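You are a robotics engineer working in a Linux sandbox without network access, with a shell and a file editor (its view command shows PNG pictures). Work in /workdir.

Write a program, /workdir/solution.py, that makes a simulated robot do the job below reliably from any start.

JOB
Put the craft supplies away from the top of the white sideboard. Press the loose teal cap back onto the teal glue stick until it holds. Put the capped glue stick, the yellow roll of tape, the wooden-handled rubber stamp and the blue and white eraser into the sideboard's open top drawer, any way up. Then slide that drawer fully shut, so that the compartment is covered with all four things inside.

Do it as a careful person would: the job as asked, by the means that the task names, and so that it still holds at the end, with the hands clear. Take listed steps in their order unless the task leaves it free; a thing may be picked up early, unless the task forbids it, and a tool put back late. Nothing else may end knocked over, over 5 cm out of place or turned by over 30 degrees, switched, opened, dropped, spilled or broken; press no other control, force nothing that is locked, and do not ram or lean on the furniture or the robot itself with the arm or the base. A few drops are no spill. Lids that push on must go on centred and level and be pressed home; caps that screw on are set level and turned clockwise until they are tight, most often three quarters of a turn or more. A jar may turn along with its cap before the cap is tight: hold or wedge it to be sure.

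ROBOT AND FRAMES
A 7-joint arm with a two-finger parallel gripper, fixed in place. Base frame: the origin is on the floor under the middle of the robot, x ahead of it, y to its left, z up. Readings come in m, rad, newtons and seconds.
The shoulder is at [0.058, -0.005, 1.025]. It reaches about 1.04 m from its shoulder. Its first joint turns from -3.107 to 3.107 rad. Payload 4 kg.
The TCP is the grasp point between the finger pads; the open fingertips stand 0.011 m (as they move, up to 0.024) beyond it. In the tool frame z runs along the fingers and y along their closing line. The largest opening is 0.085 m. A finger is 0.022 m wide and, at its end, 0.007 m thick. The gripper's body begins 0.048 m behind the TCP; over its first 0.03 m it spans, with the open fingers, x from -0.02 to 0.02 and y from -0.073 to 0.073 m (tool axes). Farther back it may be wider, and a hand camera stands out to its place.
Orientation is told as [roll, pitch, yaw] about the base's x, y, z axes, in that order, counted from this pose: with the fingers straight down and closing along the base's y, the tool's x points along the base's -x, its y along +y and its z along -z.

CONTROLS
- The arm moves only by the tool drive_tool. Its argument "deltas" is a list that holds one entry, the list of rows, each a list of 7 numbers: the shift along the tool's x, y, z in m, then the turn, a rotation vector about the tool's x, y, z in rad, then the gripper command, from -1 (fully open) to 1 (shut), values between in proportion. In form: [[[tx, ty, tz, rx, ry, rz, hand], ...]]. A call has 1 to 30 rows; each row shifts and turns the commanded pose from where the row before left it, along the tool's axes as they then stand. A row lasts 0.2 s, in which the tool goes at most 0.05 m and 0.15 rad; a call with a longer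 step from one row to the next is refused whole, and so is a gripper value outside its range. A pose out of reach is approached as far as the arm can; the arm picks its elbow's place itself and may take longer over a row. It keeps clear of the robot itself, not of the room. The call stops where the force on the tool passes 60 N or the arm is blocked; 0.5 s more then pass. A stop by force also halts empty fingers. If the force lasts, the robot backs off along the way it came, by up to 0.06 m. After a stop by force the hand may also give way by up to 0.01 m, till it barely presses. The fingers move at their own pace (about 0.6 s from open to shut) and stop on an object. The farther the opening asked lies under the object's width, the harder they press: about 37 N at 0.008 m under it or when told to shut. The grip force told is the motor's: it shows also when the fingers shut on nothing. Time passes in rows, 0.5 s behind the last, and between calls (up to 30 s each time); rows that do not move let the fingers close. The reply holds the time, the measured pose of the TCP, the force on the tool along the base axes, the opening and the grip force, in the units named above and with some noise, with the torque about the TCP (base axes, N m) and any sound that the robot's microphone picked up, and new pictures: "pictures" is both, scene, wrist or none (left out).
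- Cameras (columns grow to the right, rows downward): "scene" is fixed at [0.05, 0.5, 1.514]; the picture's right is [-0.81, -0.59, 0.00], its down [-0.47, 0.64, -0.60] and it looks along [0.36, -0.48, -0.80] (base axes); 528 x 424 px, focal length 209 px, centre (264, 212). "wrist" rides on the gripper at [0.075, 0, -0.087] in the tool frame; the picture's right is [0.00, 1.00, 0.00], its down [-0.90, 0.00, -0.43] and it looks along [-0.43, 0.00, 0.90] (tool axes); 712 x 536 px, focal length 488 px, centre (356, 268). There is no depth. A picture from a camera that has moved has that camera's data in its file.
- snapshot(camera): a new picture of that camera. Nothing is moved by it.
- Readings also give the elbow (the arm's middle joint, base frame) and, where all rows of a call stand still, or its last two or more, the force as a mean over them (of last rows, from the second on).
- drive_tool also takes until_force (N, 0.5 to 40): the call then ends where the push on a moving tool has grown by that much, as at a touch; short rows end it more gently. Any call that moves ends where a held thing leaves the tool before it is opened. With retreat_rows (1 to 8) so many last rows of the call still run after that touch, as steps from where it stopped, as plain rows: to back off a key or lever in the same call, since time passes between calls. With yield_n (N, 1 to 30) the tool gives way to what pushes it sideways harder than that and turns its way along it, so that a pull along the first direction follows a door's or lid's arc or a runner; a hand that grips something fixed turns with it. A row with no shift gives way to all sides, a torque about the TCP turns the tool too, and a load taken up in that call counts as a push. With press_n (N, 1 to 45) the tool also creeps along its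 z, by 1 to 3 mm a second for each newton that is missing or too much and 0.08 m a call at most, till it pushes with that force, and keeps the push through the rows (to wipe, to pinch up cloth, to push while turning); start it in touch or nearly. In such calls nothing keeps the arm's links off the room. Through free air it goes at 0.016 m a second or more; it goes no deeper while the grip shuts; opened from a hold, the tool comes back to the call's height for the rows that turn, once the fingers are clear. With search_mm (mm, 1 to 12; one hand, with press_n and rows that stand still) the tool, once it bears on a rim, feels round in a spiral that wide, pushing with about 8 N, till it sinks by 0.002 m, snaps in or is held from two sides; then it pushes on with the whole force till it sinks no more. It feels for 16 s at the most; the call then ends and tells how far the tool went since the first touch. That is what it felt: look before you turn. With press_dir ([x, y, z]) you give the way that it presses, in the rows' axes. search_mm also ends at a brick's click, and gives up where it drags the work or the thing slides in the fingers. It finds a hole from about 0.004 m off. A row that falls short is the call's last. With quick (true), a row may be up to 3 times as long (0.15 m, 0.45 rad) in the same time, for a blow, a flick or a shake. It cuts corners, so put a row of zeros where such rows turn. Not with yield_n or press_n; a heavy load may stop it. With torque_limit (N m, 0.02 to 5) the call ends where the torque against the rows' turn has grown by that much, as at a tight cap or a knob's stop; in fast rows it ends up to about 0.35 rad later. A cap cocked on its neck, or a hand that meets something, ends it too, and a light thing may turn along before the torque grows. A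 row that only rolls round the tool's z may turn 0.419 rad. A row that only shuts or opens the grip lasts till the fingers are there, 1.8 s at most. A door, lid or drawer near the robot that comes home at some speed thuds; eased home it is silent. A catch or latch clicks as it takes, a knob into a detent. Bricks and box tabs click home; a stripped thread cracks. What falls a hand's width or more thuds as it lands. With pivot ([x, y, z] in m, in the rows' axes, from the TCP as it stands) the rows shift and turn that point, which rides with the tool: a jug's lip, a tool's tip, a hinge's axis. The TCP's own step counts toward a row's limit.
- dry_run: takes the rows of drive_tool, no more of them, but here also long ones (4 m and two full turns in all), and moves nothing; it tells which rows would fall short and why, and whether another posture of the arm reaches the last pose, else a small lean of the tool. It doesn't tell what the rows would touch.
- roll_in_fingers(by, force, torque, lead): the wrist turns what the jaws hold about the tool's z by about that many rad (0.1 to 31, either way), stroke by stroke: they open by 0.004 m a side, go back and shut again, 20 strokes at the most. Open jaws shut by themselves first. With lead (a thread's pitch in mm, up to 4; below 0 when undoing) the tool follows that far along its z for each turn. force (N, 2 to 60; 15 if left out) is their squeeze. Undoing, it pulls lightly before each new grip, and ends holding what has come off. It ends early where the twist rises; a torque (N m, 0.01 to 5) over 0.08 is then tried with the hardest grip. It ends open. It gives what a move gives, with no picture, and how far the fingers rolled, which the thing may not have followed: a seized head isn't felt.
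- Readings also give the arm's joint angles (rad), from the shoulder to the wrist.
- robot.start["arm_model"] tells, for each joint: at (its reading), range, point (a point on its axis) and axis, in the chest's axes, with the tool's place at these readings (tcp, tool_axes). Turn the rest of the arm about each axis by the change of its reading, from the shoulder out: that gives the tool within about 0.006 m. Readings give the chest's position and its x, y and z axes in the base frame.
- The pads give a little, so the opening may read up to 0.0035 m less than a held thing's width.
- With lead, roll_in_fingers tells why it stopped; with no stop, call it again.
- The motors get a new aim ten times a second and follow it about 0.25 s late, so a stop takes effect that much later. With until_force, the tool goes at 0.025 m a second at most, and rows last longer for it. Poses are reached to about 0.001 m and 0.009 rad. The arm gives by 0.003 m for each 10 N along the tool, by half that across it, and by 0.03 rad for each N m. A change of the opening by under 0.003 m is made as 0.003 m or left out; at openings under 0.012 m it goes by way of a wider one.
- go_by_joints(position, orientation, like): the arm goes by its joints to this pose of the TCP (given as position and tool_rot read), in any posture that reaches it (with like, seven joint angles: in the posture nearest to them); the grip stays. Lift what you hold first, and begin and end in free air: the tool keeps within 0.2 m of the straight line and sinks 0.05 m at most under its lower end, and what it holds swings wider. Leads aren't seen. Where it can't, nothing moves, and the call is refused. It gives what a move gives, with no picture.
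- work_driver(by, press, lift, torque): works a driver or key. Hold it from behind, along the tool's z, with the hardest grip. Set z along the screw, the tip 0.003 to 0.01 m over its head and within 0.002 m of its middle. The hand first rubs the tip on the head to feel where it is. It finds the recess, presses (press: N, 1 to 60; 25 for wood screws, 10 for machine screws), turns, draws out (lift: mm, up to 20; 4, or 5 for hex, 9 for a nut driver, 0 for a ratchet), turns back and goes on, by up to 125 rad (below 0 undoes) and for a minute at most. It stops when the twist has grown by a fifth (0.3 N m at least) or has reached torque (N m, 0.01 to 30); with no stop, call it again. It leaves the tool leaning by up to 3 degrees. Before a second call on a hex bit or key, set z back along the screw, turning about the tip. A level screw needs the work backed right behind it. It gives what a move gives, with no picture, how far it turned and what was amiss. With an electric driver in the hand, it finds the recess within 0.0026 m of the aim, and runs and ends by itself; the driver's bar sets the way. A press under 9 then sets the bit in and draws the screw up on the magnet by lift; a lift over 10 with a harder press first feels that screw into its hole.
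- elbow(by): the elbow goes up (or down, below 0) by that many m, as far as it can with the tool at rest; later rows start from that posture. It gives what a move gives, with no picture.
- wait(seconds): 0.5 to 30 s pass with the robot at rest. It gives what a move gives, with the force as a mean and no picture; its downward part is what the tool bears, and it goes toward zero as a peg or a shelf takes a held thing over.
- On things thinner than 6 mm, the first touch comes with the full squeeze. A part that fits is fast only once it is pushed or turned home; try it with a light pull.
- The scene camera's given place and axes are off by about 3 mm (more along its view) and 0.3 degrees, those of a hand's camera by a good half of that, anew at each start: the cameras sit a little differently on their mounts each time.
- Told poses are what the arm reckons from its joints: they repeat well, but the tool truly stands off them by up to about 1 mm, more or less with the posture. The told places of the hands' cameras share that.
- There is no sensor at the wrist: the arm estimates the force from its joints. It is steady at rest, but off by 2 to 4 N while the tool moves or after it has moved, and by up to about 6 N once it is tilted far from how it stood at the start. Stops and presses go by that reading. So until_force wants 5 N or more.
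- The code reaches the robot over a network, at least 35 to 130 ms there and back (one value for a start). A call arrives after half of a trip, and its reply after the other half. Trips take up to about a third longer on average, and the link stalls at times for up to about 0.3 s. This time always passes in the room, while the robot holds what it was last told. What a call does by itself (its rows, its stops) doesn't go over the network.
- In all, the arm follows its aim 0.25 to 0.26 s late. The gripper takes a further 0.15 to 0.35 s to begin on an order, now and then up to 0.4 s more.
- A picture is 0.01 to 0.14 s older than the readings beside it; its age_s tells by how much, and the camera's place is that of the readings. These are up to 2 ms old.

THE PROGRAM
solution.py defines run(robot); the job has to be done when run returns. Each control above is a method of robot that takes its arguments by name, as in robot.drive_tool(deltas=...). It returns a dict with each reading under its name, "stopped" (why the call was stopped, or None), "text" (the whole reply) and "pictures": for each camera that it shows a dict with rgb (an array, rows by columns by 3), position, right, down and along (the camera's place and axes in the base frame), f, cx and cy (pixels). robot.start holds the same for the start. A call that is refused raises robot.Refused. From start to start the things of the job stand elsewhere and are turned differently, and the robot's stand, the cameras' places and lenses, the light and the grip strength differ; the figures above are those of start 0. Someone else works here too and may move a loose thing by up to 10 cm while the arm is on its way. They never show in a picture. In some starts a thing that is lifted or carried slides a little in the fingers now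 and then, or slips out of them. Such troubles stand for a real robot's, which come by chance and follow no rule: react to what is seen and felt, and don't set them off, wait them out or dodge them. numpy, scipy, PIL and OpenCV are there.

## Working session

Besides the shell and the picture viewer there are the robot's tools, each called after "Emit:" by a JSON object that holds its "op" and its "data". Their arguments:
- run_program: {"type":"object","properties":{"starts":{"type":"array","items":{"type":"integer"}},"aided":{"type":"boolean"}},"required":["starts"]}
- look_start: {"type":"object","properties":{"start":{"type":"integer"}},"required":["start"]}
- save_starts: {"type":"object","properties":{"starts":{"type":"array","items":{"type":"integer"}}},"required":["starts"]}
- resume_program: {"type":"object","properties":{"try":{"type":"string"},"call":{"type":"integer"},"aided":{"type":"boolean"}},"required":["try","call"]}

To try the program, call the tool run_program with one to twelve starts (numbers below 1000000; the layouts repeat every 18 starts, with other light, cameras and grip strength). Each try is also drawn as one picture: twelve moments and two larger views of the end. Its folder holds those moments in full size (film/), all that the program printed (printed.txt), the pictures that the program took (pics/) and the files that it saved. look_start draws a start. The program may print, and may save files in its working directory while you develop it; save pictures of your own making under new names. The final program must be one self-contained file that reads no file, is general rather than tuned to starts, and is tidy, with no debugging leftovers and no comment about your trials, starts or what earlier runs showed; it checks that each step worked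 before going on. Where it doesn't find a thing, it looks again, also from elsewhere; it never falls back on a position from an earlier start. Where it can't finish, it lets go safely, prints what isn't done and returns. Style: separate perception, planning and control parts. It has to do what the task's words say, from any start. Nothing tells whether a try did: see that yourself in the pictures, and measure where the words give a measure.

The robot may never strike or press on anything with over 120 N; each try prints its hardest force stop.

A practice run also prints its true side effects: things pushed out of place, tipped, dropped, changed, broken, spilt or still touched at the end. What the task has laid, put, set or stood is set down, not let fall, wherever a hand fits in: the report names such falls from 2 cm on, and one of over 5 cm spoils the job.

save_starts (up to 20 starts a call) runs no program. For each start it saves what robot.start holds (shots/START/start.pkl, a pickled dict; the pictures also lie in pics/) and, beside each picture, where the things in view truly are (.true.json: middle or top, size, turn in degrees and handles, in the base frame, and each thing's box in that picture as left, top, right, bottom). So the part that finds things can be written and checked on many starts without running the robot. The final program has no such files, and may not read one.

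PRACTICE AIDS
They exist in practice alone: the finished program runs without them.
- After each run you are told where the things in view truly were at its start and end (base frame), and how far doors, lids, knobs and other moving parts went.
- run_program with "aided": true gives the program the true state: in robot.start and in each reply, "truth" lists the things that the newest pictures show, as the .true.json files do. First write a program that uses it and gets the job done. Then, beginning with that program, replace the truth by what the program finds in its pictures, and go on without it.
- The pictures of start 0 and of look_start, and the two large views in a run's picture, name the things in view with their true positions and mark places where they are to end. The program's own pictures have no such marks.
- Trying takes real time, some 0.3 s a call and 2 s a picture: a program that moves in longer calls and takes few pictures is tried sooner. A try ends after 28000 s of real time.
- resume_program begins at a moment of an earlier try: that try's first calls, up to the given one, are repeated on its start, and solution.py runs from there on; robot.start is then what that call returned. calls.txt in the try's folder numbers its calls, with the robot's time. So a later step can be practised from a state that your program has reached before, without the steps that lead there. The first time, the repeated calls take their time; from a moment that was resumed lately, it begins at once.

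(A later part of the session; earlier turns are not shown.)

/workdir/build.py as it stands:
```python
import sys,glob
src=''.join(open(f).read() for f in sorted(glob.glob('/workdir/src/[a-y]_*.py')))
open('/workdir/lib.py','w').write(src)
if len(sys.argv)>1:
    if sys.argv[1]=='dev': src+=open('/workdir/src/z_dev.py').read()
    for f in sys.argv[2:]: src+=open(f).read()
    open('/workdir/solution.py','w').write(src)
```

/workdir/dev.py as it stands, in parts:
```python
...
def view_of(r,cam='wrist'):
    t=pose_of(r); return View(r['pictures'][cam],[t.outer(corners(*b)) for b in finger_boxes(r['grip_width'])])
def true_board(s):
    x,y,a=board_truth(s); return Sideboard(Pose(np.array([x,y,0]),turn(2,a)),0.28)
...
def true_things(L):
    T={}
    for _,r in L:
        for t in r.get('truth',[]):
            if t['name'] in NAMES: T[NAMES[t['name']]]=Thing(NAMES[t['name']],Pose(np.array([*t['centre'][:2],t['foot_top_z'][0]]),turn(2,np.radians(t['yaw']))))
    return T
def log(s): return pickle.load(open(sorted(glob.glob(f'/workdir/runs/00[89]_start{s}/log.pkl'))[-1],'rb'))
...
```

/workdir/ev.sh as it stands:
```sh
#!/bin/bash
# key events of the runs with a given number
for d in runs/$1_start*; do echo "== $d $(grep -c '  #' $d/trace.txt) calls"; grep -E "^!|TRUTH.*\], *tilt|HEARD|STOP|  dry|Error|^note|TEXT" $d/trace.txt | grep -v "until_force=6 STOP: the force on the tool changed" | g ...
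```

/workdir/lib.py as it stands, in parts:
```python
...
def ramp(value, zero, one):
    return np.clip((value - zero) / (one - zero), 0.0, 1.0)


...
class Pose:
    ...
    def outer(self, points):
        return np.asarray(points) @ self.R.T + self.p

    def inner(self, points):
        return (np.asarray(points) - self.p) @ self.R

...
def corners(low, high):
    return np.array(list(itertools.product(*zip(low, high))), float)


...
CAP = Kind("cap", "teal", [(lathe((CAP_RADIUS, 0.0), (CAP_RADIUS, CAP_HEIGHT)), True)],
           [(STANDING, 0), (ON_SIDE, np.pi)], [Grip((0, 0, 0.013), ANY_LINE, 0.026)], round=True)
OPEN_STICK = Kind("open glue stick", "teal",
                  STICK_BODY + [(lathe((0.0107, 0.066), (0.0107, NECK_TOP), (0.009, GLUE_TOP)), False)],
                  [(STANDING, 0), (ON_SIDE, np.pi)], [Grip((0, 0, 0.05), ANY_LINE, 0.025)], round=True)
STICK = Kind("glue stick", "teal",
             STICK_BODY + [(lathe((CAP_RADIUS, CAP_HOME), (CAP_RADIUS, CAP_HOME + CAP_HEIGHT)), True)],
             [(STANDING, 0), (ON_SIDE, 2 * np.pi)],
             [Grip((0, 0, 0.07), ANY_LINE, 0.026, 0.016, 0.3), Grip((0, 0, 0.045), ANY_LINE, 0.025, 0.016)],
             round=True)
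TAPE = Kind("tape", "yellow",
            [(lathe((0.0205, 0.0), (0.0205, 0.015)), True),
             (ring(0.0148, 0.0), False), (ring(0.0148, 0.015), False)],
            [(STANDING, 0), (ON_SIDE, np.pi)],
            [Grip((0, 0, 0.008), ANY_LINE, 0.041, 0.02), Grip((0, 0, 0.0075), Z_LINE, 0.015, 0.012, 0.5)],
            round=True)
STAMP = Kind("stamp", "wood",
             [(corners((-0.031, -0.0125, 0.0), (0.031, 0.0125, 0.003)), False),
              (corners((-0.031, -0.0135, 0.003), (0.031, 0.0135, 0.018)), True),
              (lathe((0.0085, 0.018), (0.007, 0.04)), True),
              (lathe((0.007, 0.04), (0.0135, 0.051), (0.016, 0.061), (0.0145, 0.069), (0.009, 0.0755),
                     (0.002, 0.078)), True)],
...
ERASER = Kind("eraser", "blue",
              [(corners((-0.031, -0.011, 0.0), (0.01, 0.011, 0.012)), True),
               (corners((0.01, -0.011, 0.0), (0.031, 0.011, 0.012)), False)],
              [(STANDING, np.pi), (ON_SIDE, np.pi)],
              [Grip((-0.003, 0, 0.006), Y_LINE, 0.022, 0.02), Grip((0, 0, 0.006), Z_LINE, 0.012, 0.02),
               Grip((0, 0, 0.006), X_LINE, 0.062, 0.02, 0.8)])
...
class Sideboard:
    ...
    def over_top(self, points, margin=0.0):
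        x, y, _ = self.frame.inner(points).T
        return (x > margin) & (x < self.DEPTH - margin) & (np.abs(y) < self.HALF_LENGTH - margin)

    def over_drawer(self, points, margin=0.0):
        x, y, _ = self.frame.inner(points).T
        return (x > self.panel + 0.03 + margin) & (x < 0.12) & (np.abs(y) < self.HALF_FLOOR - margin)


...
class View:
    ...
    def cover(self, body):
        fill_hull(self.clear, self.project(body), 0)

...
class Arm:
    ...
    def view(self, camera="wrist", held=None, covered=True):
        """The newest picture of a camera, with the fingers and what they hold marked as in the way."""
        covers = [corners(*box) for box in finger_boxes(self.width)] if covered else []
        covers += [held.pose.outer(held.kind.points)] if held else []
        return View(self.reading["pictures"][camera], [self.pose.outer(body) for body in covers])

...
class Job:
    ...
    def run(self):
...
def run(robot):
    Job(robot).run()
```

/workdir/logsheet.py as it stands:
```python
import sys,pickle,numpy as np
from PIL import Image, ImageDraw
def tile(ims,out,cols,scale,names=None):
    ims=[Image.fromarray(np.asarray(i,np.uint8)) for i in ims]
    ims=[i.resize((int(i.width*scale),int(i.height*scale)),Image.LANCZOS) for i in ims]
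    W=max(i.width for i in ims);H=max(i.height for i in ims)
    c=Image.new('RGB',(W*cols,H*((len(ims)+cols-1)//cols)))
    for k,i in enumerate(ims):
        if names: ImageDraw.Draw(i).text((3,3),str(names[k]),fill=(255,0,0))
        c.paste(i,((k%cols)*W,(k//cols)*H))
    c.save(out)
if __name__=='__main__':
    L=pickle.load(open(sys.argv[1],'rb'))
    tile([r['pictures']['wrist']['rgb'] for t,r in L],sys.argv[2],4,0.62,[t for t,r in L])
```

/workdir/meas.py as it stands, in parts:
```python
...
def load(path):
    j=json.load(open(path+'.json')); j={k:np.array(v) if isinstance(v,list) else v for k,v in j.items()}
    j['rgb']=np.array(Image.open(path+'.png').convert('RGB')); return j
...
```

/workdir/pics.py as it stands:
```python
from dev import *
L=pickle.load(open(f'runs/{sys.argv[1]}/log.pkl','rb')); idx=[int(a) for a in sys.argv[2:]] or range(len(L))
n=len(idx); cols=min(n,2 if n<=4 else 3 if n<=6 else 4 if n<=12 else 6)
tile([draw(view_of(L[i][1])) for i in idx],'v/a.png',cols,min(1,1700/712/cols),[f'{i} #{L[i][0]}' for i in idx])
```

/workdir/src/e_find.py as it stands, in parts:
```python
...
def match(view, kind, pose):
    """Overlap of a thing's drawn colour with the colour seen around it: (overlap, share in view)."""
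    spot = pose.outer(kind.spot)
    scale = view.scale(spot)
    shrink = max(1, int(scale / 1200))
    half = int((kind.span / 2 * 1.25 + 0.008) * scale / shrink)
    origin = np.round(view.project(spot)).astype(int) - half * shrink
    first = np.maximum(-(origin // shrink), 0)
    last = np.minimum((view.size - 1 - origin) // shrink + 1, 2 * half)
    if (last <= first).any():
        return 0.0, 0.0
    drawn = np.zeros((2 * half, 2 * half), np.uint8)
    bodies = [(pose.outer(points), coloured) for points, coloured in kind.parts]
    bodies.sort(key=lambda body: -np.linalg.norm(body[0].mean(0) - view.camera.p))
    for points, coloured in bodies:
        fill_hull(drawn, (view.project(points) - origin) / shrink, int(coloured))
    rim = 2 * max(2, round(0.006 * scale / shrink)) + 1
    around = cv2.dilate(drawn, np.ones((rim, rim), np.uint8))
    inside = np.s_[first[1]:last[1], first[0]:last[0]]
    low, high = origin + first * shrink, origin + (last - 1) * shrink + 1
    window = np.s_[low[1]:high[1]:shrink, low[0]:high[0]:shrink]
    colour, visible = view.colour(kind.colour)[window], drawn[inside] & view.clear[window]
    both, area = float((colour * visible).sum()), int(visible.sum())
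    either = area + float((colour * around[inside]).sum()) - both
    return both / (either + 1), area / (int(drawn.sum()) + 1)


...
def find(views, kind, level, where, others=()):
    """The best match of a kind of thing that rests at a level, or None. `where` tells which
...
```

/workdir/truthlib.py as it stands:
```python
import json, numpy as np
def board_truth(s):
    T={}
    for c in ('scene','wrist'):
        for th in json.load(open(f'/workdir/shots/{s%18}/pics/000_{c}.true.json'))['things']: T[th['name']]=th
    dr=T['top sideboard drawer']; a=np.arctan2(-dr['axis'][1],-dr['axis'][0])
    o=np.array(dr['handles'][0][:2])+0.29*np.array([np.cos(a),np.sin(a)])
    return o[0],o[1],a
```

```bash
cd /workdir && ./ev.sh 017
```

```text
== runs/017_start10 66 calls
note thread True [0.8 0.1 0.6]
  #23 5 t58.1 p[0.0712,0.8305,0.8951] w0.0251 until_force=18  HEARD:snap g22.6 
  #77 10 t194.0 p[0.2329,0.6262,0.7537] w0.0 until_force=15 STOP: force HEARD:click g15.1 
== runs/017_start15 75 calls
note thread True [-0.2 -0.7  0.5]
  #23 5 t56.5 p[0.2694,-0.679,0.8958] w0.026 until_force=18 STOP: force HEARD:snap g32.0 
  #86 11 t238.6 p[0.3208,-0.5759,0.7525] w0.0 until_force=15 STOP: force HEARD:click g22.2 
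== runs/017_start2 91 calls
note thread False [2.2 0.7 4.1]
note thread True [-0.1 -0.3  0.5]
  #33 5 t81.1 p[0.6816,0.2367,0.8955] w0.0253 until_force=18 STOP: force HEARD:snap g22.5 
!pick Trouble the fingers did not close on the tape as they should
  TEXT out of reach,approached as far as the arm can: row 1
  #104 10 t264.4 p[0.6269,0.2751,0.7547] w0.0 until_force=15 STOP: force HEARD:click g13.4 
== runs/017_start6 80 calls
note thread True [ 0.1  0.3 -0.3]
  #23 5 t57.8 p[0.4006,0.6138,0.8956] w0.0265 until_force=18 STOP: force HEARD:snap g40.0 
  #40 30 t93.2 p[0.1344,0.552,0.8338] w0.0 STOP: the held thing left the tool; the commanded pose is now the measured  HEARD:thud g27.7 
!set_down Trouble the tape slipped out of the fingers
  TEXT out of reach,approached as far as the arm can: row 1
  #94 11 t226.8 p[0.2502,0.5651,0.7541] w0.0 until_force=15 STOP: force HEARD:click g29.8 
```

```bash
cd /workdir && sh() { sed -E 's/, /,/g; s/ F\[[^]]*\]//; s/STOP: the force on the tool changed by as much as was asked[^A-Z]*/force /' | cut -c1-170; }; grep -n -A32 ">measure_fit" runs/017_start2/trace.txt | head -42 | grep -v fit_rims | sh; echo ......; grep -B22 -A3 "^!pick" runs/017_start2/trace.txt | sh; echo ......; grep -B4 -A45 "thud" runs/017_start6/trace.txt | grep -v "can_do\|=plan\|>choose" | sh; grep -B1 -A3 TEXT runs/017_start6/trace.txt | sh
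```

```text
46:>measure_fit _
47->locate _ open glue stick
48-=locate <open glue stick [0.6839,0.2409,0.8418] up1.00 L0.54>
49-  #13 14 t44.0 p[0.6734,0.1887,0.9283] w0.0253 q[0.4,0.7,0.3,1.4,-0.3,0.8,0.3]   g22.6 PIC6
50-  #14 9 t46.4 p[0.6409,0.2726,0.9281] w0.0253 q[0.6,0.7,0.3,1.4,-0.2,0.8,0.1]   g23.4 PIC7
53-=fit_held_cap <[-0.0066,-0.0002,0.0304] [1.24,0.12,-0.35]>
54-  #15 7 t49.8 p[0.6804,0.237,0.9314] w0.0253 q[0.5,0.7,0.3,1.3,-0.3,0.8,0.2]   g22.9 
55-=measure_fit [arr [0.6835,0.2379,0.8757]]
56-  #16 7 t51.8 p[0.6738,0.2342,0.9175] w0.0253 q[0.5,0.6,0.2,1.6,-0.4,0.3,0.3]   g22.9 
57-  #17 4 t53.1 p[0.672,0.2331,0.9132] w0.0253 q[0.5,0.6,0.2,1.7,-0.4,0.3,0.3]   g23.0 
58-  #18 5 t54.7 p[0.6721,0.2336,0.9067] w0.0253 q[0.5,0.6,0.2,1.7,-0.4,0.3,0.3]   g22.6 
59-  #19 5 t56.2 p[0.6716,0.2328,0.9045] w0.0253 q[0.5,0.6,0.2,1.7,-0.4,0.3,0.3]   g23.2 
60-  #20 4 t57.6 p[0.6746,0.2343,0.9048] w0.0253 q[0.5,0.6,0.2,1.7,-0.4,0.3,0.3]   g22.6 
61-  #21 6 t59.4 p[0.681,0.2366,0.9047] w0.0253 q[0.5,0.7,0.3,1.4,-0.3,0.7,0.2]   g23.2 
62-note thread False [2.2 0.7 4.1]
63-  #22 4 t60.7 p[0.6804,0.2366,0.9337] w0.0253 q[0.5,0.7,0.3,1.3,-0.3,0.8,0.2]   g22.7 
64:>measure_fit _
65->locate _ open glue stick
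66-=locate <open glue stick [0.6835,0.2379,0.8418] up1.00 L0.54>
67-  #23 7 t62.7 p[0.6406,0.2695,0.9286] w0.0253 q[0.6,0.6,0.3,1.4,-0.2,0.7,0.1]   g22.6 PIC8
68-  #24 9 t65.1 p[0.6732,0.1856,0.9292] w0.0253 q[0.4,0.6,0.3,1.4,-0.3,0.7,0.3]   g22.5 PIC9
71-=fit_held_cap <[-0.0065,-0.0003,0.0294] [1.25,0.13,-0.36]>
72-  #25 7 t68.4 p[0.6807,0.2375,0.9301] w0.0253 q[0.5,0.7,0.3,1.4,-0.3,0.8,0.2]   g22.7 
73-=measure_fit [arr [0.6844,0.2386,0.8755]]
74-  #26 7 t70.4 p[0.6745,0.2344,0.9165] w0.0253 q[0.5,0.6,0.2,1.7,-0.4,0.3,0.3]   g22.7 
75-  #27 4 t71.7 p[0.6743,0.2341,0.9119] w0.0253 q[0.5,0.6,0.2,1.7,-0.4,0.3,0.3]   g22.9 
76-  #28 5 t73.3 p[0.6736,0.2337,0.9057] w0.0253 q[0.5,0.6,0.2,1.7,-0.4,0.3,0.3]   g23.1 
77-  #29 5 t74.9 p[0.6724,0.2329,0.9034] w0.0253 q[0.5,0.6,0.2,1.7,-0.4,0.3,0.3]   g22.5 
78-  #30 4 t76.2 p[0.6758,0.2345,0.9035] w0.0253 q[0.5,0.6,0.2,1.7,-0.4,0.3,0.3]   g22.8 
79-  #31 6 t78.0 p[0.6815,0.2367,0.9014] w0.0253 q[0.5,0.7,0.3,1.4,-0.3,0.7,0.2]   g22.8 
80-  #32 4 t79.3 p[0.6799,0.2358,0.8999] w0.0253 q[0.5,0.7,0.3,1.4,-0.3,0.7,0.2]   g22.5 
81-note thread True [-0.1 -0.3  0.5]
82->press_cap _ [0.6844,0.2386,0.8755]
83-  #33 5 t81.1 p[0.6816,0.2367,0.8955] w0.0253 q[0.5,0.7,0.3,1.4,-0.3,0.7,0.2] until_force=18 force HEARD:snap g22.5 
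84-  #34 2 t82.0 p[0.6801,0.2365,0.91] w0.0253 q[0.5,0.7,0.3,1.4,-0.3,0.7,0.2]   g23.2 
85-=press_cap True
86->stow _ glue stick
87->set_down _ [[[0.4568,0.1257,0.576] 0.2005] [[0.4568,0.1507,0.576] 0.1857] ..] [0]
......
>pick _ tape
>locate _ tape
=locate <tape [0.8946,0.0439,0.8075] up1.00 L0.69>
>choose_grasp _ <tape [0.8946,0.0439,0.8075] up1.00 L0.69> _
=plan_grasps [<grasp <[0.8895,0.0439,0.8277] [0.0,0.55,0.0]> 0.041 0.067> <grasp <[0.8896,0.043,0.8277] [0.17,0.55,0.0]> 0.041 0.067> ..]
=can_do True
=choose_grasp <grasp <[0.8895,0.0439,0.8277] [0.0,0.55,0.0]> 0.041 0.067>
  #43 14 t100.3 p[0.8665,0.0452,0.9296] w0.0851 q[0.2,1.0,0.4,0.9,-0.4,0.8,0.1]   g0.1 PIC10
  TRUTH glue stick [0.687,0.238,0.842] -> [0.533,0.251,0.617] tilt 0
>refresh _ _ tape
=find <tape [0.8951,0.0427,0.8075] up1.00 L0.77>
=find <stamp [0.9111,-0.085,0.839] up1.00 L0.73>
=find None
=refresh <tape [0.8951,0.0427,0.8075] up1.00 L0.77>
>choose_grasp _ <tape [0.8951,0.0427,0.8075] up1.00 L0.77> _
=plan_grasps [<grasp <[0.8899,0.0427,0.8277] [0.0,0.55,0.0]> 0.041 0.067> <grasp <[0.89,0.0418,0.8277] [0.17,0.55,0.0]> 0.041 0.067> ..]
=can_do True
=choose_grasp <grasp <[0.8899,0.0427,0.8277] [0.0,0.55,0.0]> 0.041 0.067>
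  #45 5 t102.9 p[0.8667,0.0439,0.9296] w0.0671 q[0.2,1.0,0.4,0.9,-0.4,0.8,0.1]   g0.0 
  #46 5 t104.4 p[0.8779,0.0437,0.8779] w0.0671 q[0.2,1.0,0.4,0.9,-0.4,0.7,0.1]   g0.1 
  #47 11 t107.2 p[0.8909,0.0443,0.8264] w0.0671 q[0.2,1.1,0.4,0.8,-0.4,0.7,0.1] until_force=8   g0.0 
  #48 5 t109.3 p[0.8903,0.0432,0.8265] w0.0 q[0.2,1.1,0.4,0.8,-0.4,0.7,0.1]   g18.5 
!pick Trouble the fingers did not close on the tape as they should
!stow Trouble the fingers did not close on the tape as they should
>let_go _
  #49 5 t111.3 p[0.8902,0.0431,0.8267] w0.02 q[0.2,1.1,0.4,0.8,-0.4,0.7,0.1]   g0.0 
......
  #38 5 t87.5 p[0.409,0.6928,0.8283] w0.0421 q[1.0,1.1,-0.2,0.8,0.0,0.9,0.3]   g40.6 
>set_down _ [[[0.2399,0.3423,0.576] 0.2141] [[0.2223,0.36,0.576] 0.1966] ..] [0 -0.15 ..]
  #40 30 t93.2 p[0.1344,0.552,0.8338] w0.0 q[1.3,0.6,-0.1,1.8,0.1,0.4,0.1] STOP: the held thing left the tool; the commanded pose is now the measured  HEARD:thud g27.7 
!set_down Trouble the tape slipped out of the fingers
!stow Trouble the tape slipped out of the fingers
>let_go _
  #41 5 t95.2 p[0.1345,0.5519,0.834] w0.02 q[1.3,0.6,-0.1,1.8,0.1,0.4,0.1]   g0.1 
  #42 6 t97.2 p[0.1342,0.5517,0.8744] w0.02 q[1.3,0.6,-0.2,1.8,0.1,0.5,0.1]   g0.1 
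  #43 3 t98.5 p[0.134,0.552,0.9108] w0.02 q[1.3,0.5,-0.2,1.7,0.1,0.6,0.1]   g0.1 
>stow _ tape
>locate _ tape
>inspect_drawer _ 0
  #44 9 t101.3 p[0.1255,0.5244,0.9257] w0.02 q[1.7,0.4,0.1,1.9,0.3,0.5,-0.7]   g0.1 PIC9
  TRUTH washi tape roll [0.41,0.694,0.807] -> [0.134,0.551,0.583] tilt 0
  TRUTH glue stick cap [0.349,0.615,0.91] -> [0.224,0.465,0.654] tilt 0
  #45 8 t105.5 p[0.22,0.4127,0.9163] w0.02 q[0.9,0.3,-0.5,2.3,1.5,0.4,-1.8]   g0.0 PIC10
=find <glue stick [0.2242,0.4669,0.6212] up1.00 L0.74>
=find <tape [0.135,0.5535,0.5835] up1.00 L0.80>
=locate <tape [0.135,0.5535,0.5835] up1.00 L0.80>
>pick _ tape
>locate _ tape
=locate <tape [0.135,0.5535,0.5835] up1.00 L0.80>
=choose_grasp <grasp <[0.1343,0.5497,0.6032] [1.4,0.25,0.0]> 0.041 0.067>
  #47 14 t110.7 p[0.1319,0.5387,0.712] w0.0853 q[1.0,1.0,-0.7,1.8,1.3,0.6,-1.1]   g0.1 PIC11
>refresh _ _ tape
=find <tape [0.134,0.5527,0.5835] up1.00 L0.79>
=find None
=refresh <tape [0.134,0.5527,0.5835] up1.00 L0.79>
=choose_grasp <grasp <[0.1333,0.5488,0.6032] [1.4,0.25,0.0]> 0.041 0.067>
  #49 5 t113.4 p[0.1315,0.5377,0.7124] w0.0672 q[1.0,1.0,-0.7,1.8,1.3,0.6,-1.1]   g0.1 
  #50 5 t115.0 p[0.1321,0.5436,0.6579] w0.0672 q[1.1,1.1,-0.6,1.7,1.5,0.5,-1.3]   g0.0 
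  #51 11 t117.8 p[0.1328,0.5496,0.6031] w0.0672 q[1.1,1.2,-0.5,1.7,1.6,0.4,-1.4] until_force=8   g0.1 
  #52 5 t120.0 p[0.1329,0.5494,0.6032] w0.0421 q[1.1,1.2,-0.5,1.7,1.6,0.4,-1.4]   g40.6 
>set_down _ [[[0.2399,0.3423,0.576] 0.2842] [[0.2223,0.36,0.576] 0.2561] ..] [0 -0.15 ..]
  #54 7 t122.4 p[0.1505,0.5337,0.6332] w0.0421 q[1.1,1.2,-0.5,1.8,1.6,0.5,-1.4]   g40.6 
>lower _ 0.6033
  #55 9 t124.7 p[0.1511,0.5337,0.6031] w0.0421 q[1.1,1.2,-0.5,1.7,1.7,0.4,-1.5] until_force=6 force 
>let_go _
  #56 5 t126.7 p[0.1511,0.5337,0.6031] w0.0629 q[1.1,1.2,-0.5,1.7,1.7,0.4,-1.5]   g0.1 
  #59 elbow t133.2 p[0.1507,0.5339,0.9103] w0.0629 q[1.1,0.6,-0.4,1.7,0.4,0.7,-0.4] by=0.25   g0.0 
  TEXT out of reach,approached as far as the arm can: row 1
>stow _ stamp
>locate _ stamp
=locate <stamp [0.5836,0.4961,0.839] up1.00 L0.83>
```

```bash
cd /workdir && sh() { sed -E 's/, /,/g; s/ F\[[^]]*\]//; s/ q\[[^]]*\]//; s/STOP: the force on the tool changed by as much as was asked[^A-Z]*/force /' | cut -c1-170; }; grep -E "TRUTH|=find <(tape|stamp)|^>(pick|survey)" runs/017_start2/trace.txt | sh; python - <<'EOF'
from dev import *
L=pickle.load(open('runs/017_start2/log.pkl','rb'))
for i,(n,r) in enumerate(L):
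    print(i,n,r['time'],[(t['name'][:8],t['centre'][:2]) for t in r['truth'] if t['name'] in('washi tape roll','rubber stamp')])
EOF
python pics.py 017_start2 10 11 12 13
```

```text
>survey _ 0 _
=find <tape [0.8946,0.0439,0.8075] up1.00 L0.69>
=find <stamp [0.8082,-0.148,0.839] up1.00 L0.84>
>pick _ cap _
>pick _ tape
  TRUTH glue stick [0.687,0.238,0.842] -> [0.533,0.251,0.617] tilt 0
=find <tape [0.8951,0.0427,0.8075] up1.00 L0.77>
=find <stamp [0.9111,-0.085,0.839] up1.00 L0.73>
>survey _ 0
  TRUTH washi tape roll [0.897,0.041,0.807] -> [0.827,0.107,0.807] tilt 0
=find <tape [0.825,0.1095,0.8075] up1.00 L0.73>
=find <stamp [0.8076,-0.1473,0.839] up1.00 L0.84>
>pick _ tape
=find <tape [0.8249,0.1082,0.8075] up1.00 L0.77>
>pick _ stamp
  TRUTH washi tape roll [0.827,0.107,0.807] -> [0.535,0.38,0.583] tilt 0
=find <stamp [0.808,-0.1483,0.839] up1.00 L0.93>
>pick _ eraser
  TRUTH rubber stamp [0.81,-0.151,0.839] -> [0.533,0.177,0.614] tilt 0
  TRUTH glue stick cap [0.678,0.188,0.912] -> [0.533,0.251,0.654] tilt 0
  TRUTH eraser [0.722,0.092,0.806] -> [0.508,0.297,0.581] tilt 0
=find <tape [0.5329,0.3832,0.5835] up1.00 L0.74>
=find <stamp [0.5288,0.181,0.615] up1.00 L0.86>
0 start 0.0 [('washi ta', [0.897, 0.041]), ('rubber s', [0.81, -0.151])]
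1 2 11.3 [('washi ta', [0.897, 0.041]), ('rubber s', [0.81, -0.151])]
2 3 17.4 [('washi ta', [0.897, 0.041]), ('rubber s', [0.81, -0.151])]
3 4 20.0 [('washi ta', [0.897, 0.041]), ('rubber s', [0.81, -0.151])]
4 5 22.6 [('washi ta', [0.897, 0.041]), ('rubber s', [0.81, -0.151])]
5 7 30.8 [('washi ta', [0.897, 0.041]), ('rubber s', [0.81, -0.151])]
6 13 44.0 [('washi ta', [0.897, 0.041]), ('rubber s', [0.81, -0.151])]
7 14 46.4 [('washi ta', [0.897, 0.041]), ('rubber s', [0.81, -0.151])]
8 23 62.7 [('washi ta', [0.897, 0.041]), ('rubber s', [0.81, -0.151])]
9 24 65.1 [('washi ta', [0.897, 0.041]), ('rubber s', [0.81, -0.151])]
10 43 100.3 [('washi ta', [0.897, 0.041]), ('rubber s', [0.81, -0.151])]
11 52 117.6 [('washi ta', [0.827, 0.107]), ('rubber s', [0.81, -0.151])]
12 53 120.2 [('washi ta', [0.827, 0.107]), ('rubber s', [0.81, -0.151])]
13 54 122.8 [('washi ta', [0.827, 0.107]), ('rubber s', [0.81, -0.151])]
14 56 128.1 [('washi ta', [0.827, 0.107]), ('rubber s', [0.81, -0.151])]
15 70 159.8 [('washi ta', [0.535, 0.38]), ('rubber s', [0.81, -0.151])]
16 84 192.8 [('washi ta', [0.535, 0.38]), ('rubber s', [0.533, 0.177])]
17 98 247.1 [('washi ta', [0.535, 0.38]), ('rubber s', [0.533, 0.177])]
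18 99 249.3 [('washi ta', [0.535, 0.38]), ('rubber s', [0.533, 0.177])]
```

View /workdir/v/a.png

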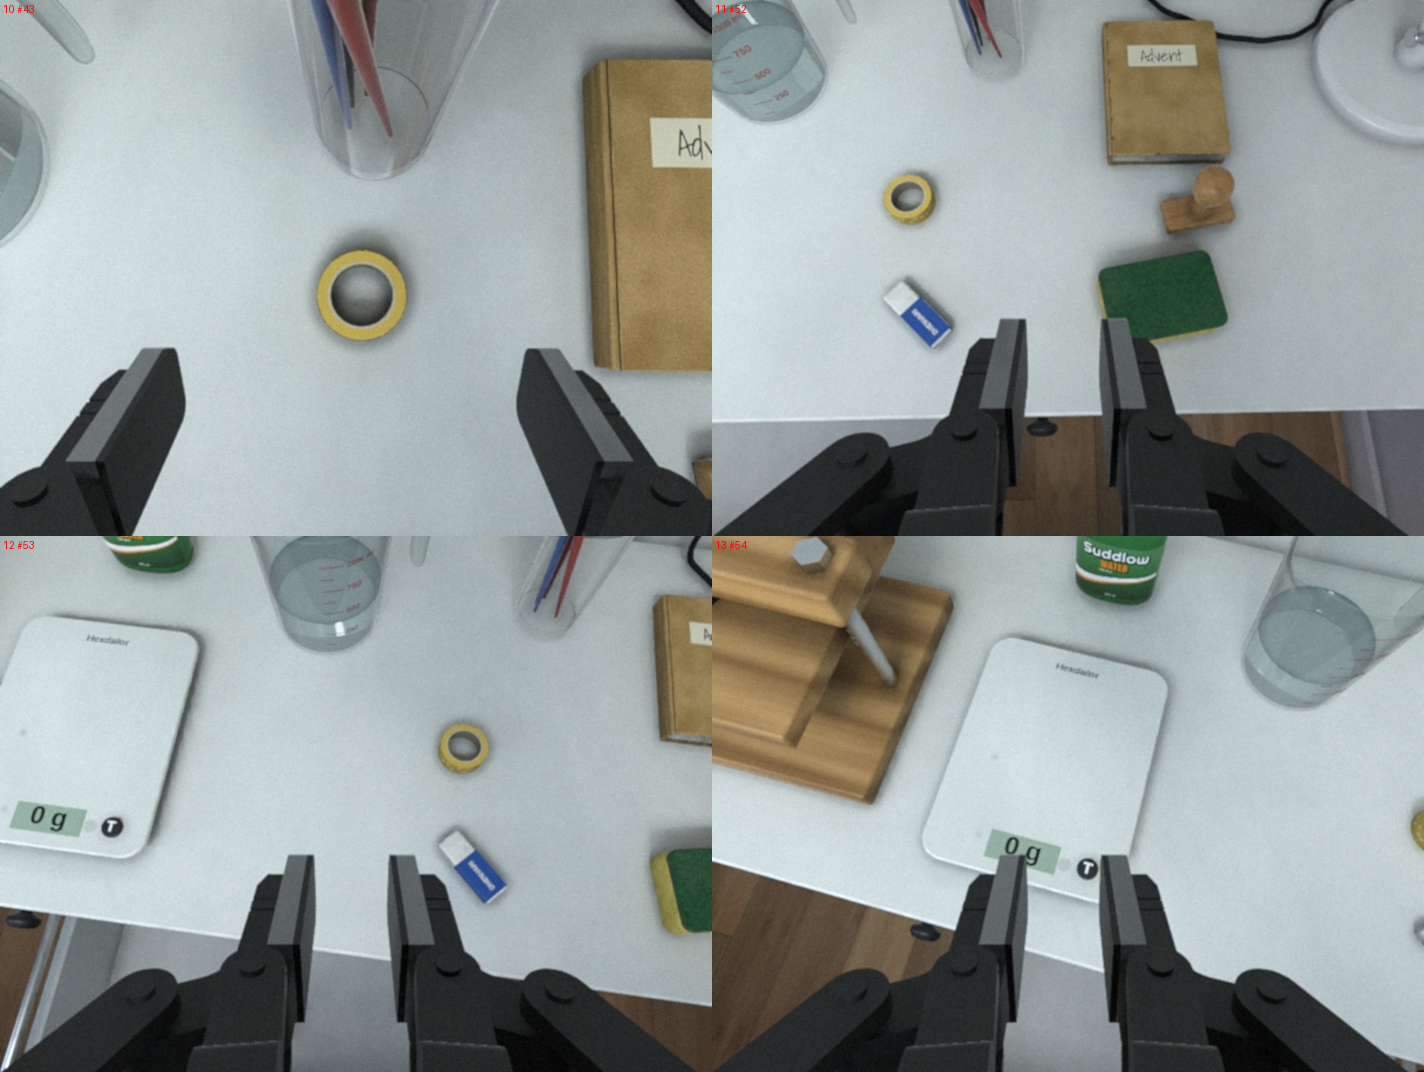

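```bash
cd /workdir && python - <<'EOF'
def sub(p,*pairs):
    s=open(p).read()
    for a,b in pairs:
        assert a in s,(p,a)
        s=s.replace(a,b)
    open(p,'w').write(s)
sub('src/e_find.py',('''    either = area + float((colour * around[inside]).sum()) - both
    return both / (either + 1), area / (int(drawn.sum()) + 1)
''','''    spill = float((colour * around[inside]).sum()) - both
    apart = ramp(spill / (int((around[inside] & view.clear[window]).sum()) - area + 1), 0.7, 0.25)
    return apart * both / (area + spill + 1), area / (int(drawn.sum()) + 1)
'''),('''    """Overlap of a thing's drawn colour with the colour seen around it: (overlap, share in view)."""''','''    """Overlap of a thing's drawn colour with the colour seen around it: (overlap, share in view).
    A part of a larger patch of that colour does not count."""'''))
EOF
python build.py; cat > t10.py <<'EOF'
from dev import *
import multiprocessing as mp
lib.LIKE_ENOUGH=0.0
def one(run):
    L=pickle.load(open(f'runs/{run}/log.pkl','rb')); s=int(run.split('start')[1])%18; b=true_board(s); out=[run]
    T=true_things(L[:5]); V=[view_of(r) for _,r in L[1:5]]
    for k,t in T.items():
        oth=[o for o in T.values() if o is not t]
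        a=find(V,k,0.8,lambda p:b.over_top(p,-0.02),oth)
        f=find(V,k,0.8,lambda p:b.over_top(p,-0.02) and np.linalg.norm(p-t.middle)>0.06,oth)
        out.append(f"{k.name[:4]} {a.likeness:.2f}({np.linalg.norm(a.middle-t.middle)*1e3:.0f})/"+(f"{f.likeness:.2f}"+(str(np.round(b.frame.inner(f.middle)[:2],2)) if f.likeness>.35 else '') if f else '-'))
    V=[view_of(r) for _,r in L[-2:]]
    for v in V: v.cover(b.frame.outer(corners((0, -0.4, .8), (0.3, 0.4, .8))))
    T=true_things(L); out.append('| drawer')
    for k in (STICK,CAP,TAPE,STAMP,ERASER):
        t=T[OPEN_STICK if k in(STICK,CAP) else k]
        a=find(V,k,b.FLOOR,b.over_drawer)
        f=find(V,k,b.FLOOR,lambda p:b.over_drawer(p) and np.linalg.norm((p-t.middle)[:2])>0.07)
        out.append(f"{k.name[:4]} {a.likeness if a else 0:.2f}/{f.likeness if f else 0:.2f}")
    return ' '.join(out)
with mp.Pool(2) as p:
    for o in p.imap(one,sys.argv[1:]): print(o)
EOF
OMP_NUM_THREADS=1 python t10.py 017_start2 017_start6 017_start10 017_start15 012_start1 012_start3 012_start4 012_start5 011_start0
```

```text
017_start2 open 0.54(4)/- tape 0.69(4)/0.23 stam 0.84(4)/0.50[0.09 0.32] eras 0.63(4)/0.14 cap 0.76(5)/- | drawer glue 0.66/0.00 cap 0.48/0.00 tape 0.74/0.00 stam 0.86/0.47 eras 0.65/0.00
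017_start6 open 0.75(4)/- stam 0.83(3)/0.43[0.09 0.3 ] eras 0.71(3)/0.10 tape 0.83(3)/0.20 cap 0.84(2)/- | drawer glue 0.74/0.00 cap 0.50/0.00 tape 0.79/0.00 stam 0.90/0.49 eras 0.77/0.00
017_start10 open 0.78(5)/0.12 tape 0.80(4)/0.36[ 0.08 -0.36] stam 0.87(4)/0.59[0.25 0.47] eras 0.75(4)/0.07 cap 0.83(5)/0.14 | drawer glue 0.74/0.00 cap 0.55/0.00 tape 0.78/0.00 stam 0.90/0.41 eras 0.76/0.00
017_start15 open 0.61(3)/- tape 0.26(25)/0.23 stam 0.87(5)/0.40[0.09 0.3 ] eras 0.73(4)/0.21 cap 0.82(4)/- | drawer glue 0.68/0.00 cap 0.45/0.00 tape 0.72/0.00 stam 0.91/0.38 eras 0.69/0.00
012_start1 open 0.75(1)/- tape 0.79(1)/0.21 stam 0.83(2)/0.38[ 0.25 -0.36] eras 0.71(2)/0.14 cap 0.84(1)/- | drawer glue 0.67/0.00 cap 0.45/0.00 tape 0.81/0.00 stam 0.91/0.42 eras 0.71/0.00
012_start3 open 0.62(1)/- tape 0.70(0)/0.11 stam 0.84(2)/0.47[ 0.27 -0.36] eras 0.67(2)/- cap 0.80(2)/- | drawer glue 0.70/0.00 cap 0.45/0.00 tape 0.74/0.00 stam 0.87/0.32 eras 0.65/0.00
012_start4 open 0.69(2)/- tape 0.79(2)/0.23 stam 0.86(1)/0.38[ 0.25 -0.36] eras 0.72(3)/- cap 0.82(1)/- | drawer glue 0.66/0.00 cap 0.46/0.00 tape 0.78/0.00 stam 0.87/0.40 eras 0.72/0.00
012_start5 open 0.67(3)/- tape 0.62(3)/0.31 stam 0.84(1)/0.48[0.1  0.33] eras 0.71(3)/0.09 cap 0.79(2)/- | drawer glue 0.66/0.00 cap 0.46/0.00 tape 0.74/0.00 stam 0.89/0.43 eras 0.70/0.00
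011_start0 open 0.73(2)/- tape 0.72(1)/0.30 stam 0.88(1)/0.34 eras 0.68(2)/0.07 cap 0.81(1)/- | drawer glue 0.68/0.00 cap 0.46/0.00 tape 0.73/0.00 stam 0.90/0.48 eras 0.72/0.00
```

```bash
cd /workdir; ls; wc -l src/*.py; cat build.py; cat ev.sh
```

```text
__pycache__
build.py
collect.py
dev.py
dump.py
dump2.py
ev.sh
explib.py
lib.py
logsheet.py
meas.py
pics
pics.py
runs
sheet.py
short.sh
shots
solution.py
src
start0
t1.py
t10.py
t2.py
t3.py
t4.py
t5.py
t6.py
t7.py
t8.py
t9.py
t_coarse.py
trace.txt
truthlib.py
v
x_drop.py
x_hook.py
x_peck.py
   95 src/a_head.py
  186 src/b_models.py
  127 src/c_view.py
  112 src/d_board.py
  176 src/e_find.py
   77 src/f_rims.py
  296 src/g_plan.py
  135 src/h_arm.py
  353 src/i_job.py
   58 src/z_dev.py
 1615 total
import sys,glob
src=''.join(open(f).read() for f in sorted(glob.glob('/workdir/src/[a-y]_*.py')))
open('/workdir/lib.py','w').write(src)
if len(sys.argv)>1:
    if sys.argv[1]=='dev': src+=open('/workdir/src/z_dev.py').read()
    for f in sys.argv[2:]: src+=open(f).read()
    open('/workdir/solution.py','w').write(src)
#!/bin/bash
# key events of the runs with a given number
for d in runs/$1_start*; do echo "== $d $(grep -c '  #' $d/trace.txt) calls"; grep -E "^!|TRUTH.*\], *tilt|HEARD|STOP|  dry|Error|^note|TEXT" $d/trace.txt | grep -v "until_force=6 STOP: the force on the tool changed" | grep -vE "TRUTH.*-> \[[^]]*, 0\.(5|6)[0-9]*\] tilt [0-3]$" | sed -E 's/, /,/g; s/ F\[[^]]*\] q\[[^]]*\]//; s/the force on the tool changed by as much as was asked[^A-Z]*/force /' | awk '/^!/{k=$0; sub(/^![a-z_]* /,"",k); if(k==last)next; last=k} !/^!/{last=""} {print}' | uniq | cut -c1-200; done
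```

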